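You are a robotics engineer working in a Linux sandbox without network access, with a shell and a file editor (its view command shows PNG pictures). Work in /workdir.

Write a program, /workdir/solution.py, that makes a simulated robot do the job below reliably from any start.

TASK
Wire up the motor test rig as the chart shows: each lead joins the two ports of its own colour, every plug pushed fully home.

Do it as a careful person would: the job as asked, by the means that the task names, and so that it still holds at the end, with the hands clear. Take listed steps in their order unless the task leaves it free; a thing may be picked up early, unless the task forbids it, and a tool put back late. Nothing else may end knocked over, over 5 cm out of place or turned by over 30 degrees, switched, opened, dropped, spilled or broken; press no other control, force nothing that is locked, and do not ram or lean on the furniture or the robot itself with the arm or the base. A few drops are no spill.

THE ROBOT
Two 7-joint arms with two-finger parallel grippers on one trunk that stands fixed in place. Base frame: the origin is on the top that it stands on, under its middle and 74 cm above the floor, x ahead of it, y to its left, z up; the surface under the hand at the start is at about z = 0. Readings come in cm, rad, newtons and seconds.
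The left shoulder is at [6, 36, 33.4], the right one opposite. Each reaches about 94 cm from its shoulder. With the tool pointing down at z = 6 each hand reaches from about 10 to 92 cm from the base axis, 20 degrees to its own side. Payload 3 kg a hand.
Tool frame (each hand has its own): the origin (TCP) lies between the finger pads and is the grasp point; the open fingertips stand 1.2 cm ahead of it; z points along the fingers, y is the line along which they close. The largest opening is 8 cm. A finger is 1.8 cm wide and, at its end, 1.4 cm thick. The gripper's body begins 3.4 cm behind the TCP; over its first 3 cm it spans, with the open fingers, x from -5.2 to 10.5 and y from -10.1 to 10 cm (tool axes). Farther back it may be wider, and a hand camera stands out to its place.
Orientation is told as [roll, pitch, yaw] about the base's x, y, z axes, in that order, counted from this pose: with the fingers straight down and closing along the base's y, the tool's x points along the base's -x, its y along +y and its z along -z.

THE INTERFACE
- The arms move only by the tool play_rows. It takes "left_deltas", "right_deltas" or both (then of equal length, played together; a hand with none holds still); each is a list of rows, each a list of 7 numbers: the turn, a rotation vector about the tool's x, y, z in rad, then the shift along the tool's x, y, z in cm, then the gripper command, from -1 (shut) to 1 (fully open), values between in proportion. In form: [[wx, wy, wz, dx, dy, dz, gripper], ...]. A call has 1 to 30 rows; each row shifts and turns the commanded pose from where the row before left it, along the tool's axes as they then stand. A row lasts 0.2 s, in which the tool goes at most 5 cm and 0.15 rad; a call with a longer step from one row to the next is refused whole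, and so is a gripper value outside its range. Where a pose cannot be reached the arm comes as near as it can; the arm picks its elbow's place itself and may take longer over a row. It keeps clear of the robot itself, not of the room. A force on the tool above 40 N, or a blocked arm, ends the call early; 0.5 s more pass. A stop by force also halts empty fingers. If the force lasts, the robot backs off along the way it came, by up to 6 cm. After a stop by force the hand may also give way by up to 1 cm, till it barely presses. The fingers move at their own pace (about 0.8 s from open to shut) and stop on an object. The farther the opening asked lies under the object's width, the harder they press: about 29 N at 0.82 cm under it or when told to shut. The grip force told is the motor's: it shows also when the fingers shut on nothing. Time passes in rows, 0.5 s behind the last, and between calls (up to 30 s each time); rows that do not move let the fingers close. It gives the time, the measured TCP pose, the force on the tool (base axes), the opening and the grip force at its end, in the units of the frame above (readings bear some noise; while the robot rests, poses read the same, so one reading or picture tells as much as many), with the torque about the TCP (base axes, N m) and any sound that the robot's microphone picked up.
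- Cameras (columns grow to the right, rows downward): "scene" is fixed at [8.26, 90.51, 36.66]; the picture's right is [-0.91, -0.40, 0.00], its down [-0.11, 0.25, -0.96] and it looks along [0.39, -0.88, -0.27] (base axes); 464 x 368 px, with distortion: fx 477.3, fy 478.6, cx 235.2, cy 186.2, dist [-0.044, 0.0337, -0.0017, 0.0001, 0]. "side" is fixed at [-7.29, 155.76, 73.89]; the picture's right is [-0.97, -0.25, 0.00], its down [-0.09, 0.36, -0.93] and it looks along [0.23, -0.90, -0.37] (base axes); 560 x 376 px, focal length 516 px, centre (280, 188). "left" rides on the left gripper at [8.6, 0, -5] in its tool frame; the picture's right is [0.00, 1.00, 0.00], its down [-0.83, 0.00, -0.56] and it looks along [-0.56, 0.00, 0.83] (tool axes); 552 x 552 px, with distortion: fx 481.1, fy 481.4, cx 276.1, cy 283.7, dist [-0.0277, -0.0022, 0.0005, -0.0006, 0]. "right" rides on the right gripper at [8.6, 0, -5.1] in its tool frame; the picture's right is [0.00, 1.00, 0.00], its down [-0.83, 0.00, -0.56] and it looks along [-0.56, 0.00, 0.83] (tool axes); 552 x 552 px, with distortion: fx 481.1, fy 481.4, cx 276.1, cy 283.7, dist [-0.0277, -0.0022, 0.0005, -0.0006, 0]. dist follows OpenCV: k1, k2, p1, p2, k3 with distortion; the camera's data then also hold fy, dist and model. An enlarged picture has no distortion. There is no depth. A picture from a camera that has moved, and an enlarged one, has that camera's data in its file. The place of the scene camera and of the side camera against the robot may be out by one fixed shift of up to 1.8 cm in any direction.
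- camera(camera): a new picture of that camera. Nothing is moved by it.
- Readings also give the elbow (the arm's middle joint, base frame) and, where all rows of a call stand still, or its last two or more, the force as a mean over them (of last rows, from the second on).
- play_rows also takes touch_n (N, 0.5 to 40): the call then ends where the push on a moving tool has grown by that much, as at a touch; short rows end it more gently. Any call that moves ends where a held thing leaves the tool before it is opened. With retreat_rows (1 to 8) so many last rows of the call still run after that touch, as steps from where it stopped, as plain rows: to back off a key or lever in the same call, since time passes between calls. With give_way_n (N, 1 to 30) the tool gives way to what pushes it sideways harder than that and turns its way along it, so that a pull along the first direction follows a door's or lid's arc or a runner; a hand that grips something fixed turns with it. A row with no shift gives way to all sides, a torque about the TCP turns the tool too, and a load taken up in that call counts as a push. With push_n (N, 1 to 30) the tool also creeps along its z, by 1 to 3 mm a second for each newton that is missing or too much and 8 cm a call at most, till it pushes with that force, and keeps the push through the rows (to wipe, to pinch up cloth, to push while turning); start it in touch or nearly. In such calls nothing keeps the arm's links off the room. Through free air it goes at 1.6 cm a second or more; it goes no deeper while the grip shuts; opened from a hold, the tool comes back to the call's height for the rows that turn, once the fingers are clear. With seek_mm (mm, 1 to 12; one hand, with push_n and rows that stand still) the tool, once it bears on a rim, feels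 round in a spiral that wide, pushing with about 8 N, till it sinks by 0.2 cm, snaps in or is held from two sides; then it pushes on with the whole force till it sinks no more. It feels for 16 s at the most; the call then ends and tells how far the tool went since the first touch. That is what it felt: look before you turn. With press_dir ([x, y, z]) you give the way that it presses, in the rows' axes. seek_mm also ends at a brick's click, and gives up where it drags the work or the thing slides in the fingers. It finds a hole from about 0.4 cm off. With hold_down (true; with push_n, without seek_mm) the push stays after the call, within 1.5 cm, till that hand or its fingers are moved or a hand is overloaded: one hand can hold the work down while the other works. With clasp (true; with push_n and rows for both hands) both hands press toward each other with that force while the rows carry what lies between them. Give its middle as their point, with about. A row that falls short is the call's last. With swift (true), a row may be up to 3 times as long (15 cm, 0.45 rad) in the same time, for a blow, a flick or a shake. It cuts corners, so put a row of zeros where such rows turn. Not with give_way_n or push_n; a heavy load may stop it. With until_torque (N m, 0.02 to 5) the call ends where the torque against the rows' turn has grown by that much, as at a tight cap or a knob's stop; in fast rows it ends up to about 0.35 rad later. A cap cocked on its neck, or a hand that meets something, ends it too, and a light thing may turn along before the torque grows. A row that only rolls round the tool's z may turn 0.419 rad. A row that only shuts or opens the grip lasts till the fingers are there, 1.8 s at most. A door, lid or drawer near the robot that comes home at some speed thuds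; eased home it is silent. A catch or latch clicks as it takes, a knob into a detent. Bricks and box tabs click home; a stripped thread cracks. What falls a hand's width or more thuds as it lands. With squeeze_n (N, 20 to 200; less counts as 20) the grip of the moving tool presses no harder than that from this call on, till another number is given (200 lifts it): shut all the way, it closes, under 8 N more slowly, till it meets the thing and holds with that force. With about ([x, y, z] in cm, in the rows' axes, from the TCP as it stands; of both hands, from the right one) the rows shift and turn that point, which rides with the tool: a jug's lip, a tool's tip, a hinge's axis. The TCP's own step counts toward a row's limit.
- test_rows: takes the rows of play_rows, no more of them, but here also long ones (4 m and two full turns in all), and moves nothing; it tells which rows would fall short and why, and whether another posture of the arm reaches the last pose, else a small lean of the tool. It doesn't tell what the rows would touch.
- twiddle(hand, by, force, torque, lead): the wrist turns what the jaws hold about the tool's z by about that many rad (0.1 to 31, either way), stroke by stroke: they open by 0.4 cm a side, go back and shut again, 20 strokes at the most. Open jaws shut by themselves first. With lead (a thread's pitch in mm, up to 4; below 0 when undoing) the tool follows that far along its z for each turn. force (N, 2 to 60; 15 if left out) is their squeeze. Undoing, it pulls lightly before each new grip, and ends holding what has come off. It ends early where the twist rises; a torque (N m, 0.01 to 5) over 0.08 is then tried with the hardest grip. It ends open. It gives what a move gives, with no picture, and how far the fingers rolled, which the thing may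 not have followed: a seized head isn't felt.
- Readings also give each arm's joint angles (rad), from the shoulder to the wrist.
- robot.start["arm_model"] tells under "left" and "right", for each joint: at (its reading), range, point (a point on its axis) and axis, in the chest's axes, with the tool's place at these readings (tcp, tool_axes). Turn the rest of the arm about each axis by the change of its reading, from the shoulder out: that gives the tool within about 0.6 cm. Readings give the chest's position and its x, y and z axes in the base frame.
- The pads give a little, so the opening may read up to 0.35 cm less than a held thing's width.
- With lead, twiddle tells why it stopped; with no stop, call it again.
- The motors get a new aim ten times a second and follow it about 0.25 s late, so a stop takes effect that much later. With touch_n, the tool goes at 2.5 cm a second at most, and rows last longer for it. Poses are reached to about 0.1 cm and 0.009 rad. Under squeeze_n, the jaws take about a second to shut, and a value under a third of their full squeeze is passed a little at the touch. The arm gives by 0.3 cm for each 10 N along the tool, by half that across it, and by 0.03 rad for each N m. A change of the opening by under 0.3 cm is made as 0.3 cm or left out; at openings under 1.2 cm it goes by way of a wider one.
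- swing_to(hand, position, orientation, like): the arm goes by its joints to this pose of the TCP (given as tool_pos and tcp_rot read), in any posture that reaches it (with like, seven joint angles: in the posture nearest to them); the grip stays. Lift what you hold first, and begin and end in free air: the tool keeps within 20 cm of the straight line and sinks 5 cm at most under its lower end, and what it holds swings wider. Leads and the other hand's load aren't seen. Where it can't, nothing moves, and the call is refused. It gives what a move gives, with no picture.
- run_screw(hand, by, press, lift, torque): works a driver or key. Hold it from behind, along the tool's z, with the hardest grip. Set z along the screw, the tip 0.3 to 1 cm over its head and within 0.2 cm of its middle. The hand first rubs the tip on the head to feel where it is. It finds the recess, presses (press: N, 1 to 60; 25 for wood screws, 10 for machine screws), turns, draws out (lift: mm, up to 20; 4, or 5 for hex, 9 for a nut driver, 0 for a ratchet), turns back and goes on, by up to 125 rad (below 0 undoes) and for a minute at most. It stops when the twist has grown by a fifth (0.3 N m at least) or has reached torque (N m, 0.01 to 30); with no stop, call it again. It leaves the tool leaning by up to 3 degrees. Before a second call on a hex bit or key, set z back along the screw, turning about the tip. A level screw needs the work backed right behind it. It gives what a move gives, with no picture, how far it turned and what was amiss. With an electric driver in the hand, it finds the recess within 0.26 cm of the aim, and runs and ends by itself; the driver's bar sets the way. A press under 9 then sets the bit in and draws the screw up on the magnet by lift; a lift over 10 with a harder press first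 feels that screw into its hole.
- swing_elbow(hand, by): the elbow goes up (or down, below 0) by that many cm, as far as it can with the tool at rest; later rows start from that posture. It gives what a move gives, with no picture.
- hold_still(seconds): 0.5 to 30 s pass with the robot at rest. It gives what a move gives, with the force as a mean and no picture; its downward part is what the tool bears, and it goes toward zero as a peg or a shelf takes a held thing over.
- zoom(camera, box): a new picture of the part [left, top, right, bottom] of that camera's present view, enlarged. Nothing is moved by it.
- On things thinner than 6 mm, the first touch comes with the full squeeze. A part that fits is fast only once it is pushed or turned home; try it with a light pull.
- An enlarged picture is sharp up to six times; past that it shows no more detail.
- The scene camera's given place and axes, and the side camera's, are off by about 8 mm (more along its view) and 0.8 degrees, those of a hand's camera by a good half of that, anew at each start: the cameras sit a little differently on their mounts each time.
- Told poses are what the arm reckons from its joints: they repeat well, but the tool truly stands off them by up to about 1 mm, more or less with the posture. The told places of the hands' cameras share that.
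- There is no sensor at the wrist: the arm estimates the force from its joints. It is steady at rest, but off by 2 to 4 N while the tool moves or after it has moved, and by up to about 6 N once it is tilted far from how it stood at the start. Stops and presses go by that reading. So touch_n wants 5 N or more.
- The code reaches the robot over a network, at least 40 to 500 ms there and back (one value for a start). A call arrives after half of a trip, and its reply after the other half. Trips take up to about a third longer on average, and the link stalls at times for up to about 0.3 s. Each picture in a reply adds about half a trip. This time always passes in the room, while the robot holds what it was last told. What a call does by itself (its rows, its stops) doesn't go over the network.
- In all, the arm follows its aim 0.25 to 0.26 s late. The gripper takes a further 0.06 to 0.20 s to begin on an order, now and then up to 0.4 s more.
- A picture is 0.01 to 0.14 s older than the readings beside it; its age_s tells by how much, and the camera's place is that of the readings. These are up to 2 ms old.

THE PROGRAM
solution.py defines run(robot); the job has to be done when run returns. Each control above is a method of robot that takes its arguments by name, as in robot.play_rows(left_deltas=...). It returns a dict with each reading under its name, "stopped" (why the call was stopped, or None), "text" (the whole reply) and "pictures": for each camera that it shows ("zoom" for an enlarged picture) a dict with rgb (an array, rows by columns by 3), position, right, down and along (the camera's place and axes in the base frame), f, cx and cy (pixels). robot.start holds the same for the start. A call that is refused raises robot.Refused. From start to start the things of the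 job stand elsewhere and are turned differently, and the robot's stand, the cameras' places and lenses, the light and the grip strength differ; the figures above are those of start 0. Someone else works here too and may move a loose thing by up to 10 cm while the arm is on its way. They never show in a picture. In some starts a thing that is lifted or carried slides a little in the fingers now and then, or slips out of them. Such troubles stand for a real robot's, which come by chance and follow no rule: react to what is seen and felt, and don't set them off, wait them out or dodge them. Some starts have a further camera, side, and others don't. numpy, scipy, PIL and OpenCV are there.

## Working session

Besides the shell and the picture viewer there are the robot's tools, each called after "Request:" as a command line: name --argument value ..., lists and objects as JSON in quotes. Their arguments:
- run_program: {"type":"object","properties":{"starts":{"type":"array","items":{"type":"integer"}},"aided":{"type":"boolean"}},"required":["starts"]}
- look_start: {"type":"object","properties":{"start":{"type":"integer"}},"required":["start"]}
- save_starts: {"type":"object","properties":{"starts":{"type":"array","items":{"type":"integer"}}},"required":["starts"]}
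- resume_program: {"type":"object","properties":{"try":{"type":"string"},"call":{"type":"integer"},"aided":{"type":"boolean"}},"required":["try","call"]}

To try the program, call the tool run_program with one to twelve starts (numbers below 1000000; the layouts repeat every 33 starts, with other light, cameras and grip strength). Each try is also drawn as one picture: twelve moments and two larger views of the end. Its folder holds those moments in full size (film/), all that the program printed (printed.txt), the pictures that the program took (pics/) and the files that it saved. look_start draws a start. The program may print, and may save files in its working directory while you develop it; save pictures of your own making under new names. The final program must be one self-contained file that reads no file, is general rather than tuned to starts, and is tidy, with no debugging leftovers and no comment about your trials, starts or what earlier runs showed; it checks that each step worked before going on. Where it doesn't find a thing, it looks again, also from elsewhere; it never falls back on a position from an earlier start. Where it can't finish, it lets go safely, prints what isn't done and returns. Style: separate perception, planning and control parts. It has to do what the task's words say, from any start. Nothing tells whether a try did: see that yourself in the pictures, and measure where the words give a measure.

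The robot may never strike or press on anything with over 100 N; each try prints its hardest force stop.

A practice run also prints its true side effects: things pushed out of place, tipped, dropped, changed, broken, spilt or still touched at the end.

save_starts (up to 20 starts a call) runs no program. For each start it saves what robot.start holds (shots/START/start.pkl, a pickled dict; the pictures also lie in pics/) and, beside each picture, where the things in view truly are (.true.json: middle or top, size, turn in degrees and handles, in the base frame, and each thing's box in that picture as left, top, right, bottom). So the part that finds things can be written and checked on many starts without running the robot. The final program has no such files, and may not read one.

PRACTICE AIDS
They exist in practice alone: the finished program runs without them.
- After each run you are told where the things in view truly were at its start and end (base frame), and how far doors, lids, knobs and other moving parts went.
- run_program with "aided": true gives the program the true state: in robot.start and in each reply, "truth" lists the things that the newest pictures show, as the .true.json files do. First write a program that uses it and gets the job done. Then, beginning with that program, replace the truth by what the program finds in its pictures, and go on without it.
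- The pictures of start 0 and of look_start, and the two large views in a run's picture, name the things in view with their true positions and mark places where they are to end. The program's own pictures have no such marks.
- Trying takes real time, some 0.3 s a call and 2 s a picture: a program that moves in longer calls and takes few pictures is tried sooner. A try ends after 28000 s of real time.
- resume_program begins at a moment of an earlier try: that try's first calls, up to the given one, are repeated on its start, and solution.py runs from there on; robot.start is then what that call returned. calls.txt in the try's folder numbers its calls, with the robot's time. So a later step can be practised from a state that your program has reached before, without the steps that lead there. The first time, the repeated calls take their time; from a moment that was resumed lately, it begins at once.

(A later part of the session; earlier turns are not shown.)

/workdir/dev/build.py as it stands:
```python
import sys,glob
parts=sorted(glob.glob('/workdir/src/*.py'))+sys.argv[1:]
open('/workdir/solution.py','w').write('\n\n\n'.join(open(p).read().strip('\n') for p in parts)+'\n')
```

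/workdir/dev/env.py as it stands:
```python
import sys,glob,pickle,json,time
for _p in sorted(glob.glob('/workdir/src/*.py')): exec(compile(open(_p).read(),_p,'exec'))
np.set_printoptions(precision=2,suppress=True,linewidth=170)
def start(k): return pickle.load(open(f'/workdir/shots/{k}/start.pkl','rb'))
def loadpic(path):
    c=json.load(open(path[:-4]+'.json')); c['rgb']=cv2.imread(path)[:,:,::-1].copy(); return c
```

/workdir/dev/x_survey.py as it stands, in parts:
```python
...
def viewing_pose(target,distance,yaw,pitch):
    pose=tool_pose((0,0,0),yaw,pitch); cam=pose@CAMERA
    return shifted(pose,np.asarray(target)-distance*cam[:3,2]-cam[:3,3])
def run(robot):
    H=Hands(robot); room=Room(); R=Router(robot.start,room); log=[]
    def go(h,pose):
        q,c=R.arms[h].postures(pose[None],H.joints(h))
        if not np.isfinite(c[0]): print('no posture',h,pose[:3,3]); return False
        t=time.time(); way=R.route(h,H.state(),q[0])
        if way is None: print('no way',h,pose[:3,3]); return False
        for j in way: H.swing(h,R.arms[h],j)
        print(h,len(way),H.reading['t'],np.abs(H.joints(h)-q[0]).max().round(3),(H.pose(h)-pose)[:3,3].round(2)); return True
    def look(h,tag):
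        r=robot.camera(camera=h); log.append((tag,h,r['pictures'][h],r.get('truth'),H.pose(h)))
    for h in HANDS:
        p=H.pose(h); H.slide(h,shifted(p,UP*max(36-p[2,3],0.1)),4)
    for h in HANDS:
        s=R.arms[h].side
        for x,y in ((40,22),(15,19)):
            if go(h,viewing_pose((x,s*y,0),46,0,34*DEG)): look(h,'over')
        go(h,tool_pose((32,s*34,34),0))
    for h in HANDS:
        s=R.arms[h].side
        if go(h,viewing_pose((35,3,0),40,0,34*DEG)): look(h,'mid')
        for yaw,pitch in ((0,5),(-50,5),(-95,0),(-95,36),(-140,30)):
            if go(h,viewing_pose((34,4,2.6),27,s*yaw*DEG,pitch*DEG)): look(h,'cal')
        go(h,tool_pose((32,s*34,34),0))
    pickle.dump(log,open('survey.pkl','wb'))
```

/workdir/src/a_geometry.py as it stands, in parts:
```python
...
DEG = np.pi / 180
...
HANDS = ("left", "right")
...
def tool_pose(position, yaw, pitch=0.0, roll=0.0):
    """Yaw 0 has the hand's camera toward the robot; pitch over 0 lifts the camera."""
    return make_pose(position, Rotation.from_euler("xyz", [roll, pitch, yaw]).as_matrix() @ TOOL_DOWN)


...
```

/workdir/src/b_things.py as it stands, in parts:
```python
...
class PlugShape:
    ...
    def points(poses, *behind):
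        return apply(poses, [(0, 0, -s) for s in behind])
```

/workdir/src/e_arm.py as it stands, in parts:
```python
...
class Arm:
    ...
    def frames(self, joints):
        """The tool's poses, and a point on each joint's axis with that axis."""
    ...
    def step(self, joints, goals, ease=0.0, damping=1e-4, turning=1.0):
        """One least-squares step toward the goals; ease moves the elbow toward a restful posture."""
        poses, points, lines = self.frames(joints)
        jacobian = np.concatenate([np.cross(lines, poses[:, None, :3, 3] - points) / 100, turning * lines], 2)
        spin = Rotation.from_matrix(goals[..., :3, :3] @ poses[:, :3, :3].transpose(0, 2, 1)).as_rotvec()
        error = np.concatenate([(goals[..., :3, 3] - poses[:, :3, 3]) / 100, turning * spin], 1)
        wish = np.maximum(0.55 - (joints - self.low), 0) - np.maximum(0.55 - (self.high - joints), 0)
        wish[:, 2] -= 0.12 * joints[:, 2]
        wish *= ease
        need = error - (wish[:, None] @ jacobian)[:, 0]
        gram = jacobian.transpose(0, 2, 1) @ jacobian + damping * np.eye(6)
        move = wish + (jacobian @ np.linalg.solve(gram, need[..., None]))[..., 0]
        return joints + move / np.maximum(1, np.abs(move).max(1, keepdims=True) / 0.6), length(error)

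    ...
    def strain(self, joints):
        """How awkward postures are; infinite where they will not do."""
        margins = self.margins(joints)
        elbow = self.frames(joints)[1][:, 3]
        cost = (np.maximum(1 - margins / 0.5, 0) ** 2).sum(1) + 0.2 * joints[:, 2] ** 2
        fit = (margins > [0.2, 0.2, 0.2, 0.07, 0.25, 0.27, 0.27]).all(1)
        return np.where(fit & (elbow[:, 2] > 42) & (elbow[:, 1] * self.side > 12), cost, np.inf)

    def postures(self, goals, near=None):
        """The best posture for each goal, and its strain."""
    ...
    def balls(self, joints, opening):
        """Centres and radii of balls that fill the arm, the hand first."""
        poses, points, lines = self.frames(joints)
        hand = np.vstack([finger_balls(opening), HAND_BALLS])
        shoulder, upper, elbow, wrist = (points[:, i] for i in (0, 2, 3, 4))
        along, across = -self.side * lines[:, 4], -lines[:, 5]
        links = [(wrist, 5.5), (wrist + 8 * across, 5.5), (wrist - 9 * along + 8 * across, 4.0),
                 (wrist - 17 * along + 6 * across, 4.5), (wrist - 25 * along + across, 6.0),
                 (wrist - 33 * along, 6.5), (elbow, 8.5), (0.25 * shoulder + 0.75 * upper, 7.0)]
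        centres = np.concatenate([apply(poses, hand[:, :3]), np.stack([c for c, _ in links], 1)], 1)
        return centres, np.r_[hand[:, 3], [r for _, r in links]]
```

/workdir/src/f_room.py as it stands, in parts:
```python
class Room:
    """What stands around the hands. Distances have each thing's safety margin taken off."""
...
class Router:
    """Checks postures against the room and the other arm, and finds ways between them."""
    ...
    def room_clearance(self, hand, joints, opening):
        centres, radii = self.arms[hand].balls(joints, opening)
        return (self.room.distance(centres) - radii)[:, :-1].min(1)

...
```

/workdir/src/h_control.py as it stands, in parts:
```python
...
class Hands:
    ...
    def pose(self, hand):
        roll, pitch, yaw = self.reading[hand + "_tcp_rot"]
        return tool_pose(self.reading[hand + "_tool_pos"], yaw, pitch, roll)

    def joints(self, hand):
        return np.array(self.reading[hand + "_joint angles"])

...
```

View /workdir/dev/a.png

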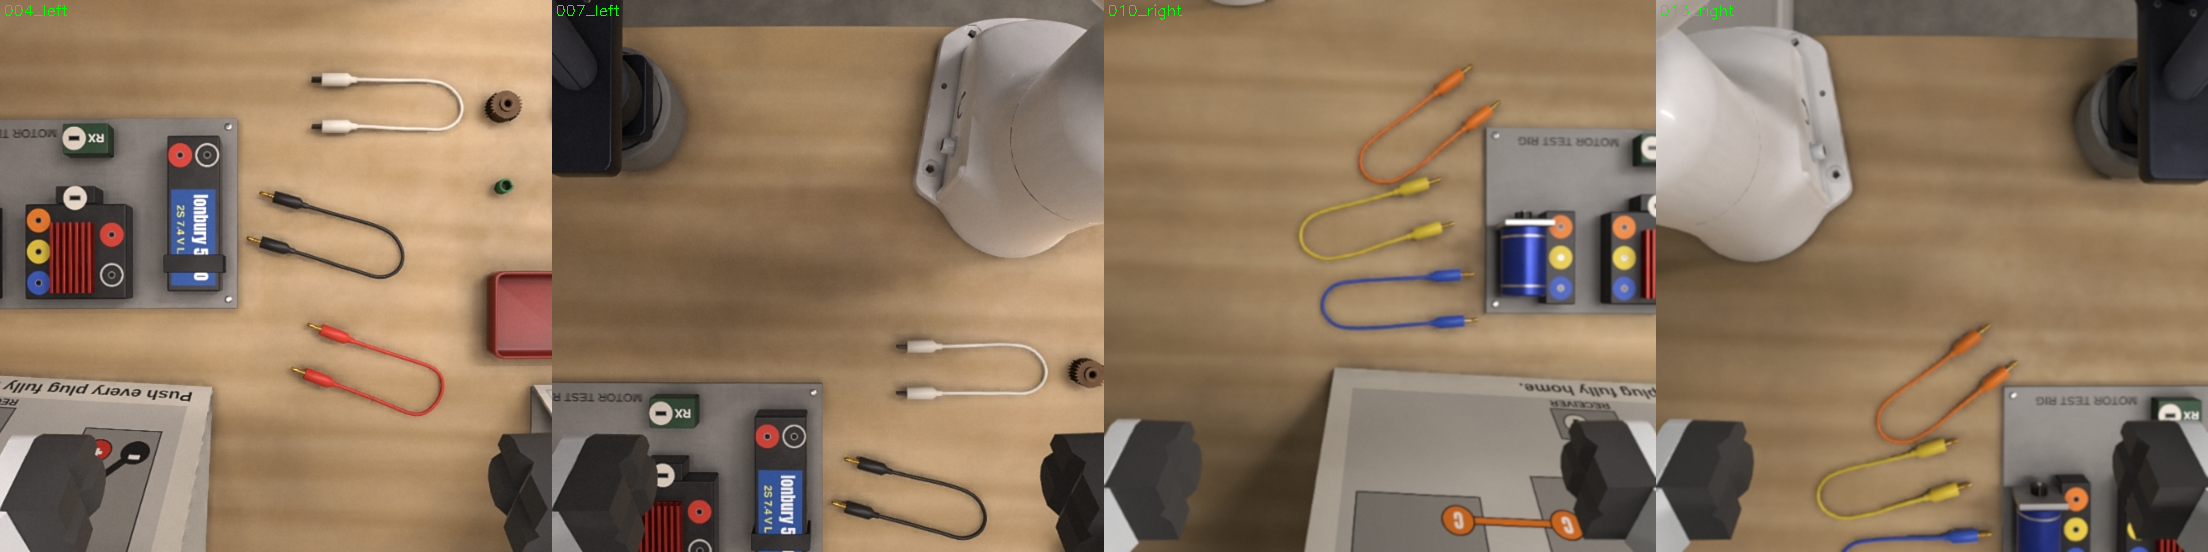

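```bash
cd /workdir && python3 - <<'E'
s=open('/workdir/src/e_arm.py').read()
s=s.replace('''        wish[:, 2] -= 0.12 * joints[:, 2]
''','''        wish[:, 2] -= 0.12 * joints[:, 2]
        elbow = points[:, 3]
        outward = self.side * np.cross(lines[:, :3], elbow[:, None] - points[:, :3])[..., 1]
        wish[:, :3] += 0.003 * outward * (np.clip(self.side * elbow[:, 1:2], 20, 36) - self.side * elbow[:, 1:2])
''')
s=s.replace('''        return np.where(fit & (elbow[:, 2] > 42) & (elbow[:, 1] * self.side > 12), cost, np.inf)''','''        return np.where(fit & (elbow[:, 2] > 42) & (np.abs(elbow[:, 1] * self.side - 26) < 13), cost, np.inf)''')
s=s.replace('''(wrist - 33 * along, 6.5), (elbow, 8.5), (0.25 * shoulder + 0.75 * upper, 7.0)]''','''(wrist - 33 * along, 6.5), (elbow - 5 * lines[:, 3], 6.5), (elbow + 5 * lines[:, 3], 6.5),
                 (0.25 * shoulder + 0.75 * upper, 7.0)]''')
open('/workdir/src/e_arm.py','w').write(s)
s=open('/workdir/dev/x_survey.py').read()
s=s.replace("tool_pose((32,s*34,34),0)","tool_pose((36,s*32,30),0,15*DEG)")
s=s.replace("        t=time.time(); way","        cl=R.room_clearance(h,q,8)[0]\n        if cl<0: print('no room',h,pose[:3,3],cl); return False\n        t=time.time(); way")
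s=s.replace("    pickle.dump(log","    look('right','wall')\n    pickle.dump(log")
open('/workdir/dev/x_survey.py','w').write(s)
E
cat > dev/t6.py <<'E'
exec(open('dev/env.py').read()); exec(open('dev/x_survey.py').read())
s=start(0); R=Router(s,Room())
for h in HANDS:
  A=R.arms[h]; sd=A.side
  q=np.array(s[h+'_joint angles'])
  for p in (viewing_pose((40,sd*22,0),46,0,34*DEG),viewing_pose((15,sd*19,0),46,0,34*DEG),tool_pose((36,sd*32,30),0,15*DEG),*[viewing_pose((34,4,2.6),27,sd*yaw*DEG,pitch*DEG) for yaw,pitch in ((0,5),(-50,5),(-95,0),(-95,36),(-140,30))]):
    q2,c=A.postures(p[None],q); print(h,q2,c,A.frames(q2)[1][0,3],R.room_clearance(h,q2,8)); q=q2[0]
E
python3 dev/t6.py
```

```text
left [[ 0.2  -0.08  0.07  2.03  0.16  1.77  0.25]] [0.06] [11.47 34.32 65.57] [11.03]
left [[ 0.16 -0.84  0.33  2.63  0.44  1.89  0.33]] [0.11] [-12.5   36.3   60.34] [5.24]
left [[ 0.06 -0.58  0.06  2.67  0.06  1.31  0.08]] [0.12] [-4.31 36.1  64.41] [9.83]
left [[ 0.82 -0.23  0.11  2.68  0.14  0.75  0.82]] [0.15] [ 5.94 34.69 66.05] [12.26]
left [[ 0.83 -0.27  0.02  2.71  0.    0.78 -0.03]] [0.17] [ 5.66 36.15 66.07] [13.23]
left [[ 0.77 -0.27 -0.04  2.75 -0.02  0.66 -0.92]] [0.23] [ 5.89 36.56 66.07] [9.29]
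left [[ 1.01  0.22  0.06  2.11 -0.35  1.37 -0.42]] [0.06] [13.52 23.15 62.48] [10.13]
left [[ 1.   -0.09  0.09  2.53 -0.64  0.93 -0.9 ]] [0.05] [ 8.29 31.09 65.62] [8.97]
right [[ 0.28 -0.08 -0.02  2.03  0.15  1.76  0.25]] [0.04] [ 11.52 -34.53  65.58] [7.15]
right [[ 0.16 -0.84  0.33  2.63  0.44  1.89  0.33]] [0.11] [-12.5  -36.3   60.31] [5.24]
right [[ 0.05 -0.58  0.06  2.67  0.06  1.31  0.08]] [0.12] [ -4.32 -36.1   64.39] [5.43]
right [[ 0.94 -0.04  0.09  2.47  0.11  0.76  0.95]] [0.08] [  9.55 -29.91  65.31] [13.23]
right [[ 0.89 -0.08  0.08  2.51  0.02  0.8   0.08]] [0.05] [  9.03 -31.27  65.59] [12.4]
right [[ 0.86 -0.1   0.    2.58  0.    0.67 -0.79]] [0.05] [  9.23 -32.22  65.7 ] [9.29]
right [[ 1.2   0.41 -0.08  1.83 -0.28  1.47 -0.43]] [0.07] [ 13.88 -17.43  59.11] [8.67]
right [[ 1.09  0.1   0.08  2.28 -0.61  1.02 -0.88]] [0.05] [ 10.74 -25.53  63.99] [11.67]
```

```bash
cd /workdir && python3 dev/build.py dev/x_survey.py
```

```text
(no output)
```

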